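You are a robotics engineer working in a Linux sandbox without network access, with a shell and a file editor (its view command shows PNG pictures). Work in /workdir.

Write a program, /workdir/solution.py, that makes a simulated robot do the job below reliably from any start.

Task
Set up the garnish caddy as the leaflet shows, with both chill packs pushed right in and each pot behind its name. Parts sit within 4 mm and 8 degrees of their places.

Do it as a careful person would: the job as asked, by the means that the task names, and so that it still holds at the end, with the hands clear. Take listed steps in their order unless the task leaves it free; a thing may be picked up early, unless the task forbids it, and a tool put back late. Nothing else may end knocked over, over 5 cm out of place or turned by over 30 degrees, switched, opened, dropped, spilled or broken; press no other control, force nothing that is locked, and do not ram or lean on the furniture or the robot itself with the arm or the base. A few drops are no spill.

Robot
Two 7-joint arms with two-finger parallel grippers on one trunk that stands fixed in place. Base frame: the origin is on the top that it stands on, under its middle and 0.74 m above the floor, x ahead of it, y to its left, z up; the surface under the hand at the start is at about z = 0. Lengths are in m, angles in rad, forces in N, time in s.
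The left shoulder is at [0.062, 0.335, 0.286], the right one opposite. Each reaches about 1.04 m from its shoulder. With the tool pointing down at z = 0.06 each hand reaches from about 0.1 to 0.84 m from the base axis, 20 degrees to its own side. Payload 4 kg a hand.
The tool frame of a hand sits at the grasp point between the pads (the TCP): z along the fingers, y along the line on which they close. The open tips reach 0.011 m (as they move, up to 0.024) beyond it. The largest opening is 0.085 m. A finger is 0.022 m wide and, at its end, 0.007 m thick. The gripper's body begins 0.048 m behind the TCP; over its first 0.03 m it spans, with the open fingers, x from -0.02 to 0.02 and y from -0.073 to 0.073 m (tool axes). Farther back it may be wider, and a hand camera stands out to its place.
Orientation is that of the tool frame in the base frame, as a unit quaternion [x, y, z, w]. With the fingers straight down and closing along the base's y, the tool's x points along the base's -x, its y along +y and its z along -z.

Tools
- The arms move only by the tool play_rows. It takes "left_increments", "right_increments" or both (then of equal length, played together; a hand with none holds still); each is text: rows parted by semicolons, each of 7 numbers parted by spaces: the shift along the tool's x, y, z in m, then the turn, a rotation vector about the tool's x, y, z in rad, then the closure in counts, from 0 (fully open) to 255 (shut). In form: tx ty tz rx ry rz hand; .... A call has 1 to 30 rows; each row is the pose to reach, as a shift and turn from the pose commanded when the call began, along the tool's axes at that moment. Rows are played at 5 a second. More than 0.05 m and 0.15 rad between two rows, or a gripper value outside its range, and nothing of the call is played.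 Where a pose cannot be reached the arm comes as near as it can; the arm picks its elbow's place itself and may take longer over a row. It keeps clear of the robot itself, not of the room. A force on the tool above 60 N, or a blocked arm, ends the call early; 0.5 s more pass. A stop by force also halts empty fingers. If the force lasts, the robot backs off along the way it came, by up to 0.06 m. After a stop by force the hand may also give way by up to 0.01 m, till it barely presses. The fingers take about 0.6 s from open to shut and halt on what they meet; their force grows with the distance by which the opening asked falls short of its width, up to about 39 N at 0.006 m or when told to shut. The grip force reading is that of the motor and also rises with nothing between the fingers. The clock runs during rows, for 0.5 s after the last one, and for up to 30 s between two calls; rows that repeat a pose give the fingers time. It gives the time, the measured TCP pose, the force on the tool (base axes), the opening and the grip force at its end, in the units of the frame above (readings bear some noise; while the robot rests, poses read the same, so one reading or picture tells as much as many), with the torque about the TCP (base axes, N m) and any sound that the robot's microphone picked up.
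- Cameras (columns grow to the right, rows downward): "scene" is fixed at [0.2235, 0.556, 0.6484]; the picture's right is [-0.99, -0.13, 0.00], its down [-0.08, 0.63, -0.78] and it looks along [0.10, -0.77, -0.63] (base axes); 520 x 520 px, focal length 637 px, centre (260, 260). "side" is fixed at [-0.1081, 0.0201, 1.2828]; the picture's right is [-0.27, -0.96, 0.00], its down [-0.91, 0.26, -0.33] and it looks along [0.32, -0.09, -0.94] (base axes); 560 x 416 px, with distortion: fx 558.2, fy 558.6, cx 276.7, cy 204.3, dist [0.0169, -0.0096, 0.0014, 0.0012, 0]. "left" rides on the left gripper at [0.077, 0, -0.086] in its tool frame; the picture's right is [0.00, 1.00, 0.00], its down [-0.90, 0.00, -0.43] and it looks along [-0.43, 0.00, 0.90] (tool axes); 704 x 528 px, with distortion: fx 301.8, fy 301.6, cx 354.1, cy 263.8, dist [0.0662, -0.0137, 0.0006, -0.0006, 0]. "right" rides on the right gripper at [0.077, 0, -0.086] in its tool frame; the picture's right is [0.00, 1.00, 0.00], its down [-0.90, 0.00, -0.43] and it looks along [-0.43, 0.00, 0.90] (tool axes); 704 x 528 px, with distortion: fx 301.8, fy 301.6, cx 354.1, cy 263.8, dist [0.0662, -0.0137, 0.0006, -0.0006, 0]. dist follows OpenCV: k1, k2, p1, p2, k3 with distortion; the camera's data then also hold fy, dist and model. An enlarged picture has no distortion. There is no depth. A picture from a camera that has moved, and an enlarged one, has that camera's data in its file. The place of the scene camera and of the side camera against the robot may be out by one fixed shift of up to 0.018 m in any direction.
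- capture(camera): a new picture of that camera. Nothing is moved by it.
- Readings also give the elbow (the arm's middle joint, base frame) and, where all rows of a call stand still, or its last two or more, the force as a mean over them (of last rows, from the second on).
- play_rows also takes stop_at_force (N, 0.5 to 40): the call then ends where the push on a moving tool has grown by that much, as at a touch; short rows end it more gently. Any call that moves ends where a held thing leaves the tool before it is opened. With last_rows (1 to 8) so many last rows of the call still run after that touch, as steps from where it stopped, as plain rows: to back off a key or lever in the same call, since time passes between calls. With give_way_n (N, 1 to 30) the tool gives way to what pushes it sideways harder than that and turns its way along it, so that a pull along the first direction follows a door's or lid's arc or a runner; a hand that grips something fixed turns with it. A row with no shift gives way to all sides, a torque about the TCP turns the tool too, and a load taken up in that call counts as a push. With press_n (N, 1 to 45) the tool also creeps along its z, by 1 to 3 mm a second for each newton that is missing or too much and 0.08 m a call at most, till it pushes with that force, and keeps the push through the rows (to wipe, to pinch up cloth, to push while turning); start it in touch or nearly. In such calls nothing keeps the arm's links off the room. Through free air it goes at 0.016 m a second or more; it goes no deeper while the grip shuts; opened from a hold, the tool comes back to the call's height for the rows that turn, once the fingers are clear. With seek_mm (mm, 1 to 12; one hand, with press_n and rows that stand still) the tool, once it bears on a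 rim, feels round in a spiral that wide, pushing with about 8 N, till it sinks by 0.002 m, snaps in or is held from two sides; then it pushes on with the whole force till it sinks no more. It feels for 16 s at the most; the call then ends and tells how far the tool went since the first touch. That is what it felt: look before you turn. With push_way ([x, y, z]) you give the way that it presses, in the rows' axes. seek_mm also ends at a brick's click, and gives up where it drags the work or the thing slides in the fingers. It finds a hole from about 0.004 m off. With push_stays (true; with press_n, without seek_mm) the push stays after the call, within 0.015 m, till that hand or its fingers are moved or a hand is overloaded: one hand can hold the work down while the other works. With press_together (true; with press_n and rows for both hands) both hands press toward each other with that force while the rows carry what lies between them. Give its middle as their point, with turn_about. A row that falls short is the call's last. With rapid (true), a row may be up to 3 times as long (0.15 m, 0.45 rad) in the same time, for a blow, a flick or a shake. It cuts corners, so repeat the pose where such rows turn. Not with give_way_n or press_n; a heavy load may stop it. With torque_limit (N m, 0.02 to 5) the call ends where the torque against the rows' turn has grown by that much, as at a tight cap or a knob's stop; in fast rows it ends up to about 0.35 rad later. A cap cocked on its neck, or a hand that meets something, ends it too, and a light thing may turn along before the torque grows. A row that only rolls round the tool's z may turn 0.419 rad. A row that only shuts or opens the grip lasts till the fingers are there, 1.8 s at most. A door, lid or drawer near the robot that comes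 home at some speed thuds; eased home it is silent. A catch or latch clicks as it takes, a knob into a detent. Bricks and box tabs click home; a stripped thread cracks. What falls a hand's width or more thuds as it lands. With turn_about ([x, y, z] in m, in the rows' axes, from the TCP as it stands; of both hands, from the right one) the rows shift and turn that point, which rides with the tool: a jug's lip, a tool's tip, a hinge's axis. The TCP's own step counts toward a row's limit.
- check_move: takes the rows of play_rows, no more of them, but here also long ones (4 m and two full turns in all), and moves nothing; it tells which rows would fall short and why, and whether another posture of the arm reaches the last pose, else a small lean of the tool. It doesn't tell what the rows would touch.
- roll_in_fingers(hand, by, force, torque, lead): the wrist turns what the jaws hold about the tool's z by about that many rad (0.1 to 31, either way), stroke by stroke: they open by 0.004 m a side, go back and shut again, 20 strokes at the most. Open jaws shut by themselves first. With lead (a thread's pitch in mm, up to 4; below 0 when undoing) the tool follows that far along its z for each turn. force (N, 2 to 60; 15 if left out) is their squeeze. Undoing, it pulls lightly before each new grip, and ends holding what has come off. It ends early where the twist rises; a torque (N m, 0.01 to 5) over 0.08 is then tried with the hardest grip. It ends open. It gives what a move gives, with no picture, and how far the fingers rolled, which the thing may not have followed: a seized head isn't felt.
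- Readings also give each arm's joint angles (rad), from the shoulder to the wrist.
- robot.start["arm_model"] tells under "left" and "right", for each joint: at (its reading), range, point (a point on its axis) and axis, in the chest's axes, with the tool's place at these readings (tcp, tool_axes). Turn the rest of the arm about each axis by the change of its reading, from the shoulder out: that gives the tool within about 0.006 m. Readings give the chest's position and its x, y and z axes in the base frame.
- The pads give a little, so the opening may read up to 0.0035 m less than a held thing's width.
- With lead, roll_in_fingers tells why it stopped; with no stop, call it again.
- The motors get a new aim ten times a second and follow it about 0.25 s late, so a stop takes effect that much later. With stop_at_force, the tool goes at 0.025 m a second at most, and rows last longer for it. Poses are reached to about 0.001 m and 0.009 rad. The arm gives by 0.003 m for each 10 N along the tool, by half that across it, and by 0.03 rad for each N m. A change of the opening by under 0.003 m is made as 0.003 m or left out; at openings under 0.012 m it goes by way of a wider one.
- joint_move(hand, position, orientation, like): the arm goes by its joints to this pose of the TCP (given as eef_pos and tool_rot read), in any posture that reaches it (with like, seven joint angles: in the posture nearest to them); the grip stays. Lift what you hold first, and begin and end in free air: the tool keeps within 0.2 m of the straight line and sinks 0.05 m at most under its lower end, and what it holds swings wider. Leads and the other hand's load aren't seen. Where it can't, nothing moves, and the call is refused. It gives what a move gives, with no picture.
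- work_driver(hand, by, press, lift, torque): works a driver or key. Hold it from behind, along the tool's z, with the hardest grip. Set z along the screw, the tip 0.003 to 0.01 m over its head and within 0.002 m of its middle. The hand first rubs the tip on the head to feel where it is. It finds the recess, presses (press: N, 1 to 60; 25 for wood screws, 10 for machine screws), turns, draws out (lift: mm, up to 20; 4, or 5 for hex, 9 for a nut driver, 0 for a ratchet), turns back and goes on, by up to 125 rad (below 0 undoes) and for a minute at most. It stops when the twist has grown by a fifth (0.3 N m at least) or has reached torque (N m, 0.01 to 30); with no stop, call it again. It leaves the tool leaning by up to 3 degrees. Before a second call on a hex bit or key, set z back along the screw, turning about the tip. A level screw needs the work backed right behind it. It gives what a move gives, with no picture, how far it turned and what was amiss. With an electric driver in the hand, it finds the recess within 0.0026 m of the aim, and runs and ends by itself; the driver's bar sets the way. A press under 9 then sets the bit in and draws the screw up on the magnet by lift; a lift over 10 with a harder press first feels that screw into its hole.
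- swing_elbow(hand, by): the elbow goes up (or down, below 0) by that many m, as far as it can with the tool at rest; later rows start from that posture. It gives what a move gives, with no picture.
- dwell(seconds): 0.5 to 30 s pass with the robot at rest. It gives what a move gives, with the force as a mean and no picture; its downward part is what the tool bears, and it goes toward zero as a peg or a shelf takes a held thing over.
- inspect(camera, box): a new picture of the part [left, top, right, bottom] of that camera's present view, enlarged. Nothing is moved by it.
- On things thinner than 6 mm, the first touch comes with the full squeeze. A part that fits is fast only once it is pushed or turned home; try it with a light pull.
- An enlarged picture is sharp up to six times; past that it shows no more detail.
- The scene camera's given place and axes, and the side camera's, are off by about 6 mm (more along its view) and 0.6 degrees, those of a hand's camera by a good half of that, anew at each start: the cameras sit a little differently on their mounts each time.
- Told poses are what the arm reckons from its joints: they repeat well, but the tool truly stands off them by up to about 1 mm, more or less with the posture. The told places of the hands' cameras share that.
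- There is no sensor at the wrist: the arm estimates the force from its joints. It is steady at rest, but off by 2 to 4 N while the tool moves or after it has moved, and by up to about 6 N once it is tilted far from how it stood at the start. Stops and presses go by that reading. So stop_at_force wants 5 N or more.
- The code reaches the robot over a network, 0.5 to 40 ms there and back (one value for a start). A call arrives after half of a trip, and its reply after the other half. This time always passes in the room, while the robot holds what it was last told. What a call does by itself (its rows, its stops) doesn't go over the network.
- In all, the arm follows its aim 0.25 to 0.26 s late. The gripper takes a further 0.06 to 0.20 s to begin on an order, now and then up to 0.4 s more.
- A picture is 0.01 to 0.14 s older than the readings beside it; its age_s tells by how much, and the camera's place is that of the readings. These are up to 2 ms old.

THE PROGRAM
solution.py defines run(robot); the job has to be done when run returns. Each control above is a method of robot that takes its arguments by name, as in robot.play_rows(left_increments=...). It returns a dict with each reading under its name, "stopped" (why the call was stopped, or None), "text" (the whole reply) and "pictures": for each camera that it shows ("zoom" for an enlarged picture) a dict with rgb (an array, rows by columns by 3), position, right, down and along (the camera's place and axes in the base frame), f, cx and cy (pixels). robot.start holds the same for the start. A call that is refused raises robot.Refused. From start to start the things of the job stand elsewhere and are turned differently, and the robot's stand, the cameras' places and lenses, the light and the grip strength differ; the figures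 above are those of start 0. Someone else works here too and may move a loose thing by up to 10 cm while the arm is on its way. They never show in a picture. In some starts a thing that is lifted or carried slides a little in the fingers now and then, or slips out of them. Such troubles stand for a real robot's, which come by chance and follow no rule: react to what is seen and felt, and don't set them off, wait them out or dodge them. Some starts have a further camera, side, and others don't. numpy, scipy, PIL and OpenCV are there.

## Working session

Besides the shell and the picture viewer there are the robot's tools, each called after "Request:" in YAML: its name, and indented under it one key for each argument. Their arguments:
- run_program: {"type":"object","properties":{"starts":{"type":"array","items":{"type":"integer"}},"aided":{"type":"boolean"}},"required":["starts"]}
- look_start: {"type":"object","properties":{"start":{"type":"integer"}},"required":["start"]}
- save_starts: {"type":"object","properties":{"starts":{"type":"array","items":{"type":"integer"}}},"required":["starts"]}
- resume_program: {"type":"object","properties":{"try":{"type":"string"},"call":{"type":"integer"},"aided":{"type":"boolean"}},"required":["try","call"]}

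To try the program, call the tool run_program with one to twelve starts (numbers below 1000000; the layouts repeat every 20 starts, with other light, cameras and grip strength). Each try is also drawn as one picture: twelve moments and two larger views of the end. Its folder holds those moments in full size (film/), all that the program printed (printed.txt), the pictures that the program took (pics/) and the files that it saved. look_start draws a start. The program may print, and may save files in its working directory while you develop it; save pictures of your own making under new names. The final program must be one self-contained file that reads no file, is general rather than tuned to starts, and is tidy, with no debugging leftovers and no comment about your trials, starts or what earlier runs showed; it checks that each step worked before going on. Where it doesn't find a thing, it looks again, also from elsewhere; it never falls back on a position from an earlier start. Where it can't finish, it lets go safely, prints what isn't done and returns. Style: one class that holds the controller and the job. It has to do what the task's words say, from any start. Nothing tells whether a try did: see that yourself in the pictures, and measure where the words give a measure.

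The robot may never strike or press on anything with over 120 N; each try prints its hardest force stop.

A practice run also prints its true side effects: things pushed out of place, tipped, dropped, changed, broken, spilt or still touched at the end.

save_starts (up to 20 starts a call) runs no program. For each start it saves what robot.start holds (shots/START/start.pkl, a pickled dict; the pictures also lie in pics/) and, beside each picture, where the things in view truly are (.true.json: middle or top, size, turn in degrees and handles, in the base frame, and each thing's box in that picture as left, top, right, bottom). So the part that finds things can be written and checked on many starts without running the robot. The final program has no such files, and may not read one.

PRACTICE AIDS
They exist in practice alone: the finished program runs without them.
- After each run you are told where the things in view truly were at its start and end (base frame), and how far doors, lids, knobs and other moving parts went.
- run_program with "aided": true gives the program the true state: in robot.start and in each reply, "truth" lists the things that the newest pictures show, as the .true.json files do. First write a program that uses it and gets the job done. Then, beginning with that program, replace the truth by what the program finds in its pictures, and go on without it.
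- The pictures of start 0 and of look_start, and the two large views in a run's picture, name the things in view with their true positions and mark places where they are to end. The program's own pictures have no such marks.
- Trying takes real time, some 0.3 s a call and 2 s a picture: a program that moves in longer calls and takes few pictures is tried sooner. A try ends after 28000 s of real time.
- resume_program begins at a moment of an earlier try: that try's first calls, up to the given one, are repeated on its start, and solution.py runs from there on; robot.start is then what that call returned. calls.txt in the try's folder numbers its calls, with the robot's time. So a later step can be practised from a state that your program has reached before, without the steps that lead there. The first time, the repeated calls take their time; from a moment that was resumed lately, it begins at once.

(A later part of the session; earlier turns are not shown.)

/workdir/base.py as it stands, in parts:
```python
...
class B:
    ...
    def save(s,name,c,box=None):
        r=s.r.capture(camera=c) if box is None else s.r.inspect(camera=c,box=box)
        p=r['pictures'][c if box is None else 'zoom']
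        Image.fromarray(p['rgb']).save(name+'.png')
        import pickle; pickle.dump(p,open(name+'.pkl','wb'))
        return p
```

View /workdir/tmp/m1.png

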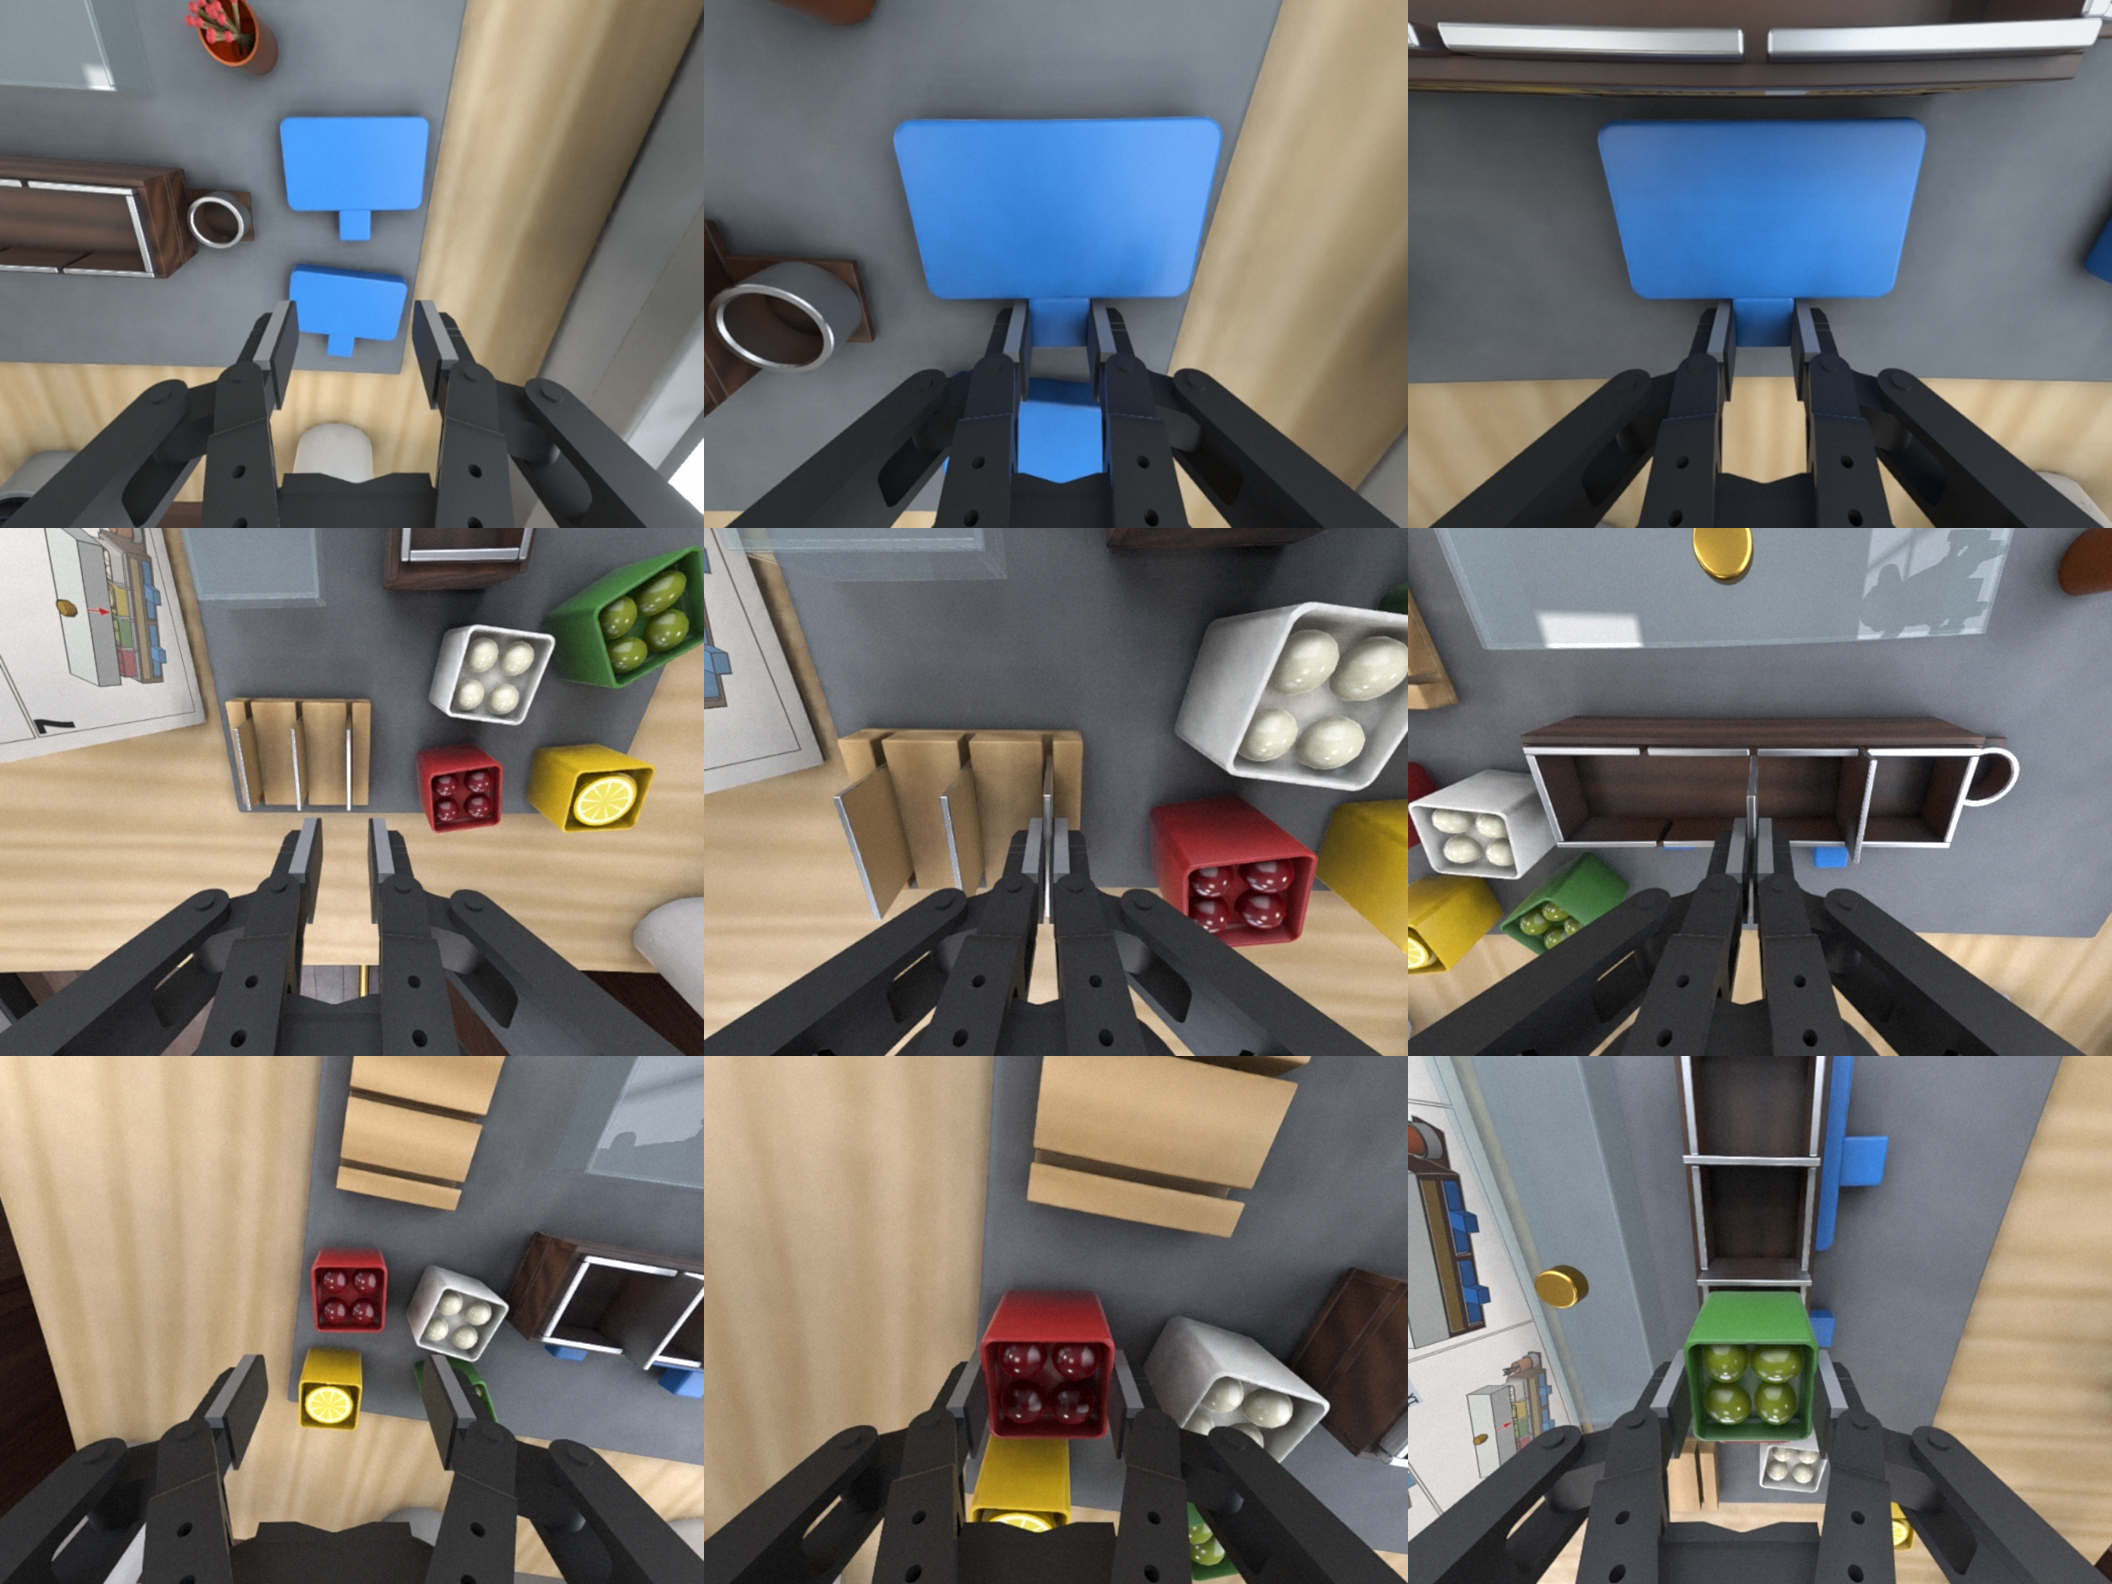

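View /workdir/tmp/m2.png

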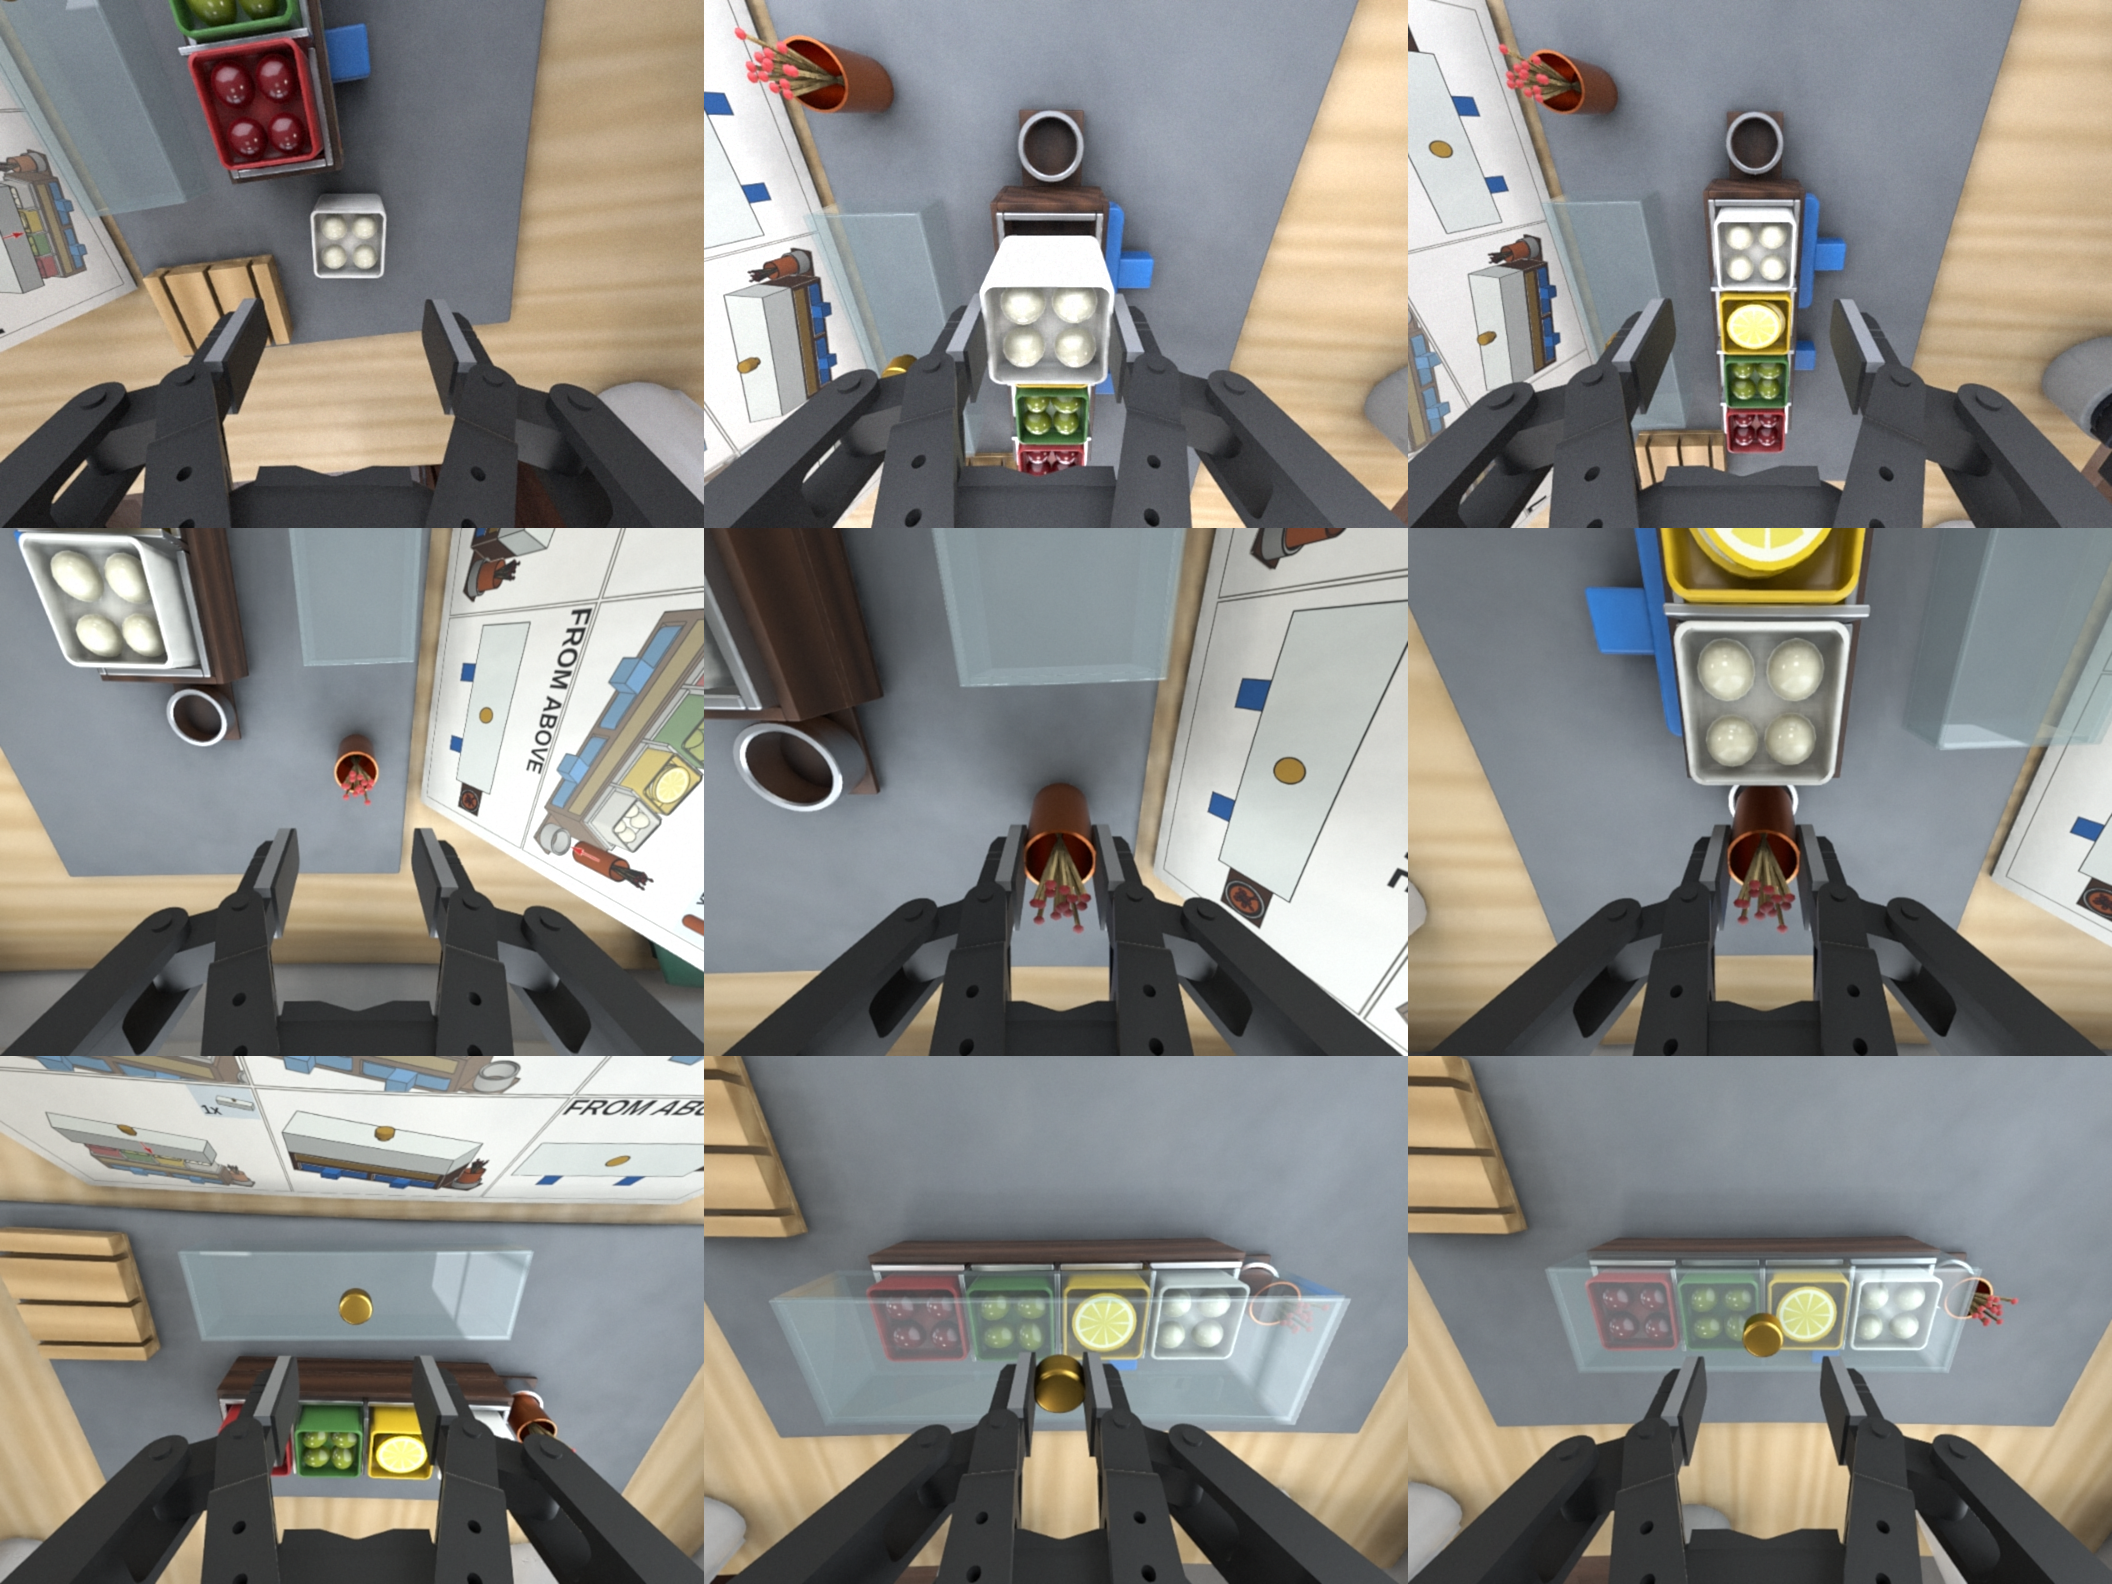

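```bash
cd /workdir; cat > tmp/col.py <<'E'
import pickle,json,numpy as np,cv2,collections
from scipy.spatial.transform import Rotation as Rot
def proj(p,X):
    d=X-p['position']; z=d@p['along']; x,y=d@p['right']/z,d@p['down']/z
    k=p.get('dist',np.zeros(5)); r2=x*x+y*y; f=1+k[0]*r2+k[1]*r2*r2
    uv=np.stack([p['cx']+p['f']*x*f,p['cy']+p.get('fy',p['f'])*y*f],-1)
    ok=(z>0)&(r2<2)&(uv[:,0]>3)&(uv[:,0]<700)&(uv[:,1]>3)&((uv[:,1]<300))
    return uv,ok
S=collections.defaultdict(list); rng=np.random.default_rng(0)
for s in range(20):
    st=pickle.load(open(f'shots/{s}/start.pkl','rb'))
    for h in('left','right'):
        p=st['pictures'][h]; T=json.load(open(f'shots/{s}/pics/000_{h}.true.json'))['things']
        def col(t,sc,z):
            X=np.c_[(rng.random((400,2))-.5)*np.array(t['size'][:2])*sc,np.zeros(400)]@Rot.from_euler('z',t['yaw'],degrees=True).as_matrix().T+[*t['centre'][:2],z]
            uv,ok=proj(p,X)
            if ok.sum()<150: return None
            return np.median(p['rgb'][uv[ok,1].astype(int),uv[ok,0].astype(int)],0)
        b=[t for t in T if 'board' in t['name']]
        if not b: continue
        B=col(b[0],.95,.012)
        if B is None: continue
        S['board'].append(B)
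        for t in T:
            if 'board' in t['name'] or 'leaf' in t['name']: continue
            c=col(t,.7,t['centre'][2] if 'cup' not in t['name'] else .035)
            if c is not None: S[t['name']].append(c/B*100)
for k,v in S.items():
    v=np.array(v,np.float32); hsv=cv2.cvtColor(v[None],cv2.COLOR_RGB2HSV)[0]; hsv[:,0]=(hsv[:,0]+40)%360-40
    print(k,len(v),'rgb',np.median(v,0).round(),'H',np.percentile(hsv[:,0],[0,10,50,90,100]).round(),'S',np.percentile(hsv[:,1],[0,10,50,90,100]).round(2),'V',np.percentile(hsv[:,2],[0,10,50,90,100]).round())
p=pickle.load(open('runs/006_start0/v01z0.pkl','rb')); q=pickle.load(open('runs/006_start0/v01.pkl','rb'))
print({k:(v.shape if k=='rgb' else v) for k,v in p.items()}); print({k:(v.shape if k=='rgb' else v) for k,v in q.items()})
p=pickle.load(open('runs/006_start0/g1.pkl','rb')); print(p.keys())
E
python3 tmp/col.py; grep -n "g0\|g{" -r e3.py e2.py | head -5; head -c 1500 runs/008_start0/log.txt
```

```text
board 37 rgb [85. 90. 95.] H [-40.   0. 203. 236. 317.] S [0.02 0.02 0.09 0.22 0.24] V [ 72.  84.  95. 110. 128.]
chill pack 41 rgb [ 95. 144. 217.] H [208. 213. 215. 217. 219.] S [0.49 0.52 0.56 0.59 0.61] V [190. 198. 217. 226. 246.]
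divider 102 rgb [97. 75. 53.] H [ 11.  26.  31.  35. 225.] S [0.04 0.26 0.47 0.52 0.55] V [ 75.  84.  97. 116. 188.]
cherry pot 24 rgb [93. 37. 40.] H [-5. -4. -3. -1. -1.] S [0.52 0.57 0.6  0.68 0.72] V [ 83.  89.  93. 113. 119.]
olive pot 11 rgb [82. 90. 40.] H [66. 66. 72. 94. 97.] S [0.5  0.52 0.57 0.59 0.61] V [ 82.  84.  90. 103. 114.]
lemon pot 13 rgb [220. 211.  98.] H [39. 47. 53. 56. 56.] S [0.45 0.5  0.56 0.75 0.79] V [196. 208. 220. 240. 243.]
onion pot 34 rgb [171. 163. 149.] H [12. 20. 43. 63. 70.] S [0.04 0.06 0.14 0.19 0.21] V [149. 160. 171. 185. 192.]
clear hood 37 rgb [126. 123. 127.] H [-23.  -5. 201. 278. 311.] S [0.01 0.02 0.06 0.11 0.13] V [110. 118. 127. 175. 182.]
pick cup 19 rgb [73. 38. 22.] H [ 9. 12. 18. 21. 22.] S [0.56 0.63 0.7  0.75 0.82] V [ 56.  64.  73.  99. 117.]
garnish caddy 37 rgb [82. 63. 57.] H [-11.  -1.  14.  18.  20.] S [0.06 0.08 0.28 0.35 0.4 ] V [ 68.  74.  82.  96. 103.]
divider block 34 rgb [125. 101.  75.] H [23. 25. 32. 35. 36.] S [0.34 0.36 0.4  0.44 0.46] V [111. 114. 125. 134. 141.]
{'position': array([ 0.2818, -0.0953,  0.255 ]), 'right': array([ 0.0021,  1.    , -0.0017]), 'down': array([ 0.9027, -0.0011,  0.4302]), 'along': array([ 0.4302, -0.0025, -0.9027]), 'f': 1039.0, 'cx': 16.3, 'cy': 334.9, 'age_s': 0.101, 'rgb': (525, 704, 3)}
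{'position': array([ 0.2817, -0.0941,  0.2551]), 'right': array([ 0.0017,  1.    , -0.0026]), 'down': array([ 9.031e-01, -4.000e-04,  4.294e-01]), 'along': array([ 0.4294, -0.0031, -0.9031]), 'f': 301.8, 'cx': 354.1, 'cy': 263.8, 'fy': 301.6, 'dist': array([ 0.0662, -0.0137,  0.0006, -0.0006,  0.    ]), 'model': 'radial', 'age_s': 0.094, 'rgb': (528, 704, 3)}
dict_keys(['position', 'right', 'down', 'along', 'f', 'cx', 'cy', 'fy', 'dist', 'model', 'age_s', 'rgb'])
e3.py:33:        mv('left',[0.33,0.3,0.25],90,g=g,hold=4); b.save(f'g{i}','left'); b.save(f'gs{i}','scene',None); print(g,b.last['left_width'])
move right [ 0.25  -0.161  0.16 ] -> [ 0.2489 -0.1613  0.1613] err [-1.1 -0.3  1.3] ang [ 0.11 -0.11  0.23] F [0.7, -1.7, 0.1] w 0.0499 0.1 stop None t 9.9
SNAP cupA_hover t 9.9 [0.25, -0.161, 0.046] 166.0 0 in tool [ 9.000e-01 -1.000e-01  1.153e+02] el [0.0919, -0.3018, 0.7048]
move right [ 0.25   -0.161   0.0983] -> [ 0.2497 -0.1611  0.0981] err [-0.3 -0.1 -0.2] ang [ 0.11  0.34 -0.34] F [0.1, -0.3, 0.0] w 0.0499 0.1 stop None t 11.6
move right [ 0.25   -0.161   0.0583] -> [ 0.2499 -0.1606  0.059 ] err [-0.1  0.4  0.7] ang [ 0.23 -0.11  0.23] F [-0.5, -1.2, 0.7] w 0.0499 0.0 stop None t 13.3
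SNAP cupA_open t 13.3 [0.25, -0.161, 0.046] 166.0 0 in tool [ 0.1  0.5 13. ] el [0.183, -0.2149, 0.671]
move right [ 0.25   -0.161   0.0583] -> [ 0.2502 -0.1606  0.0584] err [0.2 0.4 0.1] ang [-0.34  0.34  0.23] F [-1.7, -0.3, 1.4] w 0.0299 39.0 stop None t 15.0
SNAP cupA_shut t 15.0 [0.25, -0.161, 0.046] 166.0 0 in tool [-0.1  0.3 12.4] el [0.184, -0.212, 0.6701]
move right [ 0.25   -0.161   0.1483] -> [ 0.2495 -0.1617  0.1479] err [-0.5 -0.7 -0.4] ang [-0.23 -0.23 -0.34] F [0.6, -0.3, -0.4] w 0.0299 38.9 stop None t 17.3
SNAP cupA_lift t 17.3 [0.249, -0.162, 0.136] 165.0 0 in tool [-0.5  0.3 11.9] el [0.1009, -0.291, 0.7028]
move right [ 0.47   -0.2654  0.1483] -> [ 0.4703 -0.2655  0.1476] err [ 0.3 -0.1 -0.7] ang [ 0.46 -0.11  0.11] F [-1.1, -0.6, -0.6] w 0.0299 39.0 stop None t 20.4
SNAP cupA_over t 20.4 [0.47, -0.265, 0.135] 166.0 1 in tool [-0.3 -0.4 12.6] el [0.2339, -0.2721, 0.6
```

```bash
mkdir -p /workdir/src; cd /workdir/src; cat > a_head.py <<'E'
"""Set up the garnish caddy as its leaflet shows.

Lengths are in mm and angles in degrees, except where they pass to or from the robot. A pose is
a 4x4 matrix in the base frame. A thing's own frame sits at the middle of its underside; the
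caddy's x runs toward its ring and its y toward its back.
"""
import itertools
from types import SimpleNamespace as Record

import cv2
import numpy as np
from numpy.linalg import inv, norm
from scipy.spatial.transform import Rotation

HANDS = ('left', 'right')
BOARD_TOP = 12.0
UP = np.array([0.0, 0.0, 1.0])


# ---------------------------------------------------------------- geometry

def frame(x=0.0, y=0.0, z=0.0, yaw=0.0, pitch=0.0, roll=0.0):
    pose = np.eye(4)
    pose[:3, :3] = Rotation.from_euler('ZYX', [yaw, pitch, roll], degrees=True).as_matrix()
    pose[:3, 3] = x, y, z
    return pose


def apply(pose, points):
    return np.asarray(points) @ pose[:3, :3].T + pose[:3, 3]


def shifted(pose, shift):
    pose = pose.copy()
    pose[:3, 3] += shift
    return pose


def turned(pose, turn):
    """The pose turned about its own origin by a rotation vector in base axes."""
    pose = pose.copy()
    pose[:3, :3] = Rotation.from_rotvec(turn, degrees=True).as_matrix() @ pose[:3, :3]
    return pose


def difference(pose, origin):
    """Shift and rotation vector, in base axes, that take origin to pose."""
    turn = Rotation.from_matrix(pose[:3, :3] @ origin[:3, :3].T).as_rotvec(degrees=True)
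    return pose[:3, 3] - origin[:3, 3], turn


def unit(vectors):
    return vectors / np.maximum(norm(vectors, axis=-1, keepdims=True), 1e-9)


def dot(a, b):
    return (a * b).sum(-1)


def wrap(angle):
    return (angle + 180) % 360 - 180


def yaw_of(pose):
    return np.degrees(np.arctan2(pose[1, 0], pose[0, 0]))


def grid(*axes):
    return np.stack(np.meshgrid(*axes, indexing='ij'), -1).reshape(-1, len(axes)).astype(float)


def box(half_x, half_y, bottom, top, x=0.0, y=0.0):
    return [[x - half_x, y - half_y, bottom], [x + half_x, y + half_y, top]]


def walls(half_x, half_y, thick, bottom, top):
    return [wall for side in (-1, 1) for wall in (
        box(half_x, thick / 2, bottom, top, y=side * (half_y - thick / 2)),
        box(thick / 2, half_y, bottom, top, x=side * (half_x - thick / 2)))]


def skin(boxes, spacing=6.0):
    """Points that cover the surfaces of boxes."""
    points = []
    for low, high in np.asarray(boxes, float):
        full = grid(*(np.linspace(a, b, int((b - a) / spacing) + 2) for a, b in zip(low, high)))
        points.append(full[((full == low) | (full == high)).any(1)])
    return np.vstack(points)


def gap_to(points, pose, boxes):
    """Distance of each point from the nearest of the boxes at pose, below 0 inside one."""
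    local = apply(inv(pose), points)[..., None, :]
    excess = np.maximum(boxes[:, 0] - local, local - boxes[:, 1])
    return (norm(np.maximum(excess, 0), axis=-1) + np.minimum(excess.max(-1), 0)).min(-1)


def shaded(points, eye, pose, boxes):
    """Which points the boxes at pose hide from the eye."""
    back = inv(pose)
    local = apply(back, points)
    ray = unit(apply(back, eye) - local)[:, None] + 1e-9
    near = (boxes[:, 0] + 0.3 - local[:, None]) / ray
    far = (boxes[:, 1] - 0.3 - local[:, None]) / ray
    enter, leave = np.minimum(near, far).max(-1), np.maximum(near, far).min(-1)
    return (leave > np.maximum(enter, 1.0)).any(1)


# ---------------------------------------------------------------- what the things look like
# An edge sample holds six vectors: its place, the edge's direction, the normals of the two faces
# that meet there, the mix of R, G and B that drops by about 1 across it, and whether it shows
# whenever its first face does (a bright face) or only as part of the outline.

def rounded(half_x, half_y, radius=0.0, x=0.0, y=0.0, steps=4):
    """Corners of a rounded rectangle, counter-clockwise."""
    corners = []
    for quarter, (sx, sy) in enumerate([(1, 1), (-1, 1), (-1, -1), (1, -1)]):
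        for angle in np.radians(90 * quarter + np.linspace(0, 90, steps + 1)):
            corners.append([x + sx * (half_x - radius) + radius * np.cos(angle),
                            y + sy * (half_y - radius) + radius * np.sin(angle)])
    corners = np.array(corners)
    return corners[norm(corners - np.roll(corners, 1, 0), axis=1) > 1e-6]


def circle(radius, x=0.0):
    return rounded(radius, radius, radius, x, steps=8)


def edge(start, end, first, second, mix, bright=False, spacing=3.0, least=1):
    start, end = np.asarray(start, float), np.asarray(end, float)
    count = max(least, round(norm(end - start) / spacing))
    return [[start + (k + 0.5) / count * (end - start), unit(end - start), first, second, mix,
             [bright] * 3] for k in range(count)]


def sides_of(corners, height):
    corners = np.c_[corners, np.full(len(corners), height)]
    ends = np.roll(corners, -1, 0)
    return zip(corners, ends, unit(np.cross(ends - corners, UP)))


def outline(corners, bottom, top, mix, spacing=3.0, underside=True):
    """Edges of an upright prism."""
    sides, rise, samples = list(sides_of(corners, top)), UP * (top - bottom), []
    for (start, end, out), (_, _, before) in zip(sides, sides[-1:] + sides):
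        samples += edge(start, end, UP, out, mix, spacing=spacing)
        samples += edge(start - rise, start, before, out, mix, spacing=spacing)
        if underside:
            samples += edge(start - rise, end - rise, -UP, out, mix, spacing=spacing)
    return samples


def face(corners, height, mix, spacing=3.0, least=1, hole=False):
    """Edges of a level face that is brighter than what is seen around it."""
    return [sample for start, end, out in sides_of(corners, height)
            for sample in edge(start, end, UP, -out if hole else out, mix, True, spacing, least)]


def shape(edges, boxes, hue, saturation, value, **more):
    boxes = np.array(boxes, float)
    middle = (boxes[:, 0].min(0) + boxes[:, 1].max(0)) / 2
    return Record(**{'edges': np.array(edges, float), 'boxes': boxes, 'middle': middle,
                     'skin': skin(boxes), 'tint': (hue, saturation, value), 'opaque': True,
                     'turns': [frame()], 'rests': [frame()], **more})


METAL = np.array([0.0, 0.2, 0.8]) / 90
DARK = np.array([0.0, -0.5, -0.5]) / 50
SLOTS = (-53.6, 0.0, 53.6)
CELLS = (-80.4, -26.8, 26.8, 80.4)
BAYS = (-54.5, 54.5)
RING = 140.0
LINER_TOP = 55.5


def caddy_shape():
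    edges = outline(rounded(113.7, 33.5), 6, 50, DARK, 6, underside=False)
    ends = [-109.7] + [slot + side * 2.1 for slot in SLOTS for side in (-1, 1)] + [109.7]
    for side in (-1, 1):
        strips = [rounded((b - a) / 2, 1.73, 0, (a + b) / 2, side * 27.32)
                  for a, b in zip(ends[::2], ends[1::2])]
        for strip in strips + [rounded(1.9, 24.5, 0, side * 107.75)]:
            edges += face(strip, LINER_TOP, METAL, 5, least=2)
    edges += face(circle(19, RING), 24, METAL) + face(circle(16.4, RING), 24, METAL, hole=True)
    boxes = ([box(113.7, 33.5, 0, 28), box(18, 18, 0, 23, RING)]
             + walls(113.7, 33.5, 4.1, 28, 50) + walls(109.7, 29.05, 3.5, 28, LINER_TOP))
    return shape(edges, boxes, (-40, 40), (0.05, 0.7), (15, 90))


def pack_shape():
    mix = np.array([-1.0, 0.0, 1.0]) / 110
    edges = outline(rounded(49.5, 31, 6, y=12), 0, 16, mix)
    edges = [sample for sample in edges if abs(sample[0][0]) > 13 or sample[0][1] > 0]
    edges += [sample for sample in outline(rounded(12, 12, y=-31), 0, 16, mix, 2)
              if sample[0][1] < -20]
    return shape(edges, [box(49.5, 31, 0, 16, y=12), box(12, 12, 0, 16, y=-31)],
                 (195, 235), (0.35, 1), (70, 400))


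def pot_shape(mix, hue, saturation, value):
    return shape(outline(rounded(24, 24, 4.5), 0, 50, mix), [box(24, 24, 0, 50)],
                 hue, saturation, value, turns=[frame(yaw=a) for a in (0, 90, 180, 270)])


def cup_shape():
    return shape(outline(circle(14.65), 0, 46, np.array([1.0, 0.0, -1.0]) / 65),
                 [box(14.7, 14.7, 0, 46)], (2, 28), (0.5, 1), (35, 260))


def divider_shape():
    return shape(face(rounded(1.3, 29), 44, METAL, 2, least=3), [box(1.3, 29, 0, 44)],
                 (-40, 320), (0, 0.3), (110, 400), turns=[frame(), frame(yaw=180)])


def hood_shape():
    edges = outline(rounded(113.5, 33), 0, 38, np.array([-0.3, 0.65, 0.3]) / 25, 5)
    edges += outline(circle(10.5), 46, 59, np.array([0.7, 0.3, -1.0]) / 90, 2)
    return shape(edges, [box(113.5, 33, 0, 38), box(10.5, 10.5, 38, 59)],
                 (25, 55), (0.45, 1), (50, 400), turns=[frame(), frame(yaw=180)], opaque=False)


def block_shape():
    return shape(outline(rounded(40, 50), 0, 20, np.array([1.0, 0.0, -1.0]) / 70),
                 [box(40, 50, 0, 20)], (18, 45), (0.28, 0.7), (80, 260),
                 turns=[frame(), frame(yaw=180)])


def board_shape():
    return shape(face(rounded(290, 160), 0, np.array([-1.0, 0.0, 1.0]) / 70, 10),
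                 [box(290, 160, -BOARD_TOP, 0)], (-40, 320), (0, 0.2), (50, 140))


SHAPES = {
    'caddy': caddy_shape(), 'chill pack': pack_shape(), 'divider': divider_shape(),
    'cherry pot': pot_shape(np.array([1.0, -1.0, 0.0]) / 90, (-20, 6), (0.42, 1), (45, 300)),
    'olive pot': pot_shape(np.array([-0.6, 1.0, -0.4]) / 50, (60, 150), (0.35, 1), (35, 260)),
    'lemon pot': pot_shape(np.array([0.3, 0.7, -1.0]) / 130, (38, 62), (0.45, 1), (100, 400)),
    'onion pot': pot_shape(np.array([0.2, 0.3, 0.5]) / 70, (-40, 320), (0, 0.25), (130, 400)),
    'pick cup': cup_shape(), 'hood': hood_shape(), 'block': block_shape(), 'board': board_shape()}


# ---------------------------------------------------------------- the gripper

def tip_reach(opening):
    """How far the fingertips stand beyond the TCP."""
    return 24 - 57.15 + np.sqrt(57.15 ** 2 - (opening / 2 - 5.8) ** 2)


def finger_boxes(opening):
    tip, inner = tip_reach(opening), opening / 2
    boxes = [box(20, 73, -78, -48)]
    for side in (-1, 1):
        boxes += [box(11, 3.7, tip - 38, tip, y=side * (inner + 3.7)),
                  box(13.5, 6.5, tip - 50, tip - 17, y=side * (inner + 8.5)),
                  box(20, 17, tip - 70, tip - 40, y=side * (inner + 17))]
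    return np.array(boxes)


WRIST_BOXES = np.array([box(45, 60, -220, -78), box(30, 45, -130, -72, x=70)], float)


E
cat > /workdir/tmp/pv.py <<'E'
import sys,pickle; sys.path.insert(0,'/workdir/src')
from a_head import *
from PIL import Image
import json
from glob import glob
ims=[]
for i,w in enumerate([85.3,66,48.4,3]):
    pass
for n in ['pack0_hover','div0_shut','cherry_hover','cherry_shut']:
    p=pickle.load(open(f'/workdir/runs/008_start0/{n}.pkl','rb')); T=np.eye(4); T[:3,:3]=p['tool'][1]; T[:3,3]=p['tool'][0]*1000
    R=np.column_stack([p['right'],p['down'],p['along']]); eye=p['position']*1000
    uv=grid(np.arange(528),np.arange(704)); xy=cv2.undistortPoints(uv[:,None,::-1].copy(),np.array([[p['f'],0,p['cx']],[0,p['f'],p['cy']],[0,0,1]]),p['dist'])[:,0]
    pts=eye+np.c_[xy,np.ones(len(xy))]@R.T*300
    m=shaded(pts,eye,T,finger_boxes(p['w']*1000)).reshape(528,704)
    im=p['rgb'].copy(); im[m,1]=np.clip(im[m,1].astype(int)+60,0,255); ims.append(im[230:])
Image.fromarray(np.vstack([np.hstack(ims[:2]),np.hstack(ims[2:])])).save('/workdir/tmp/m.png')
E
python3 /workdir/tmp/pv.py
```

```text
(no output)
```

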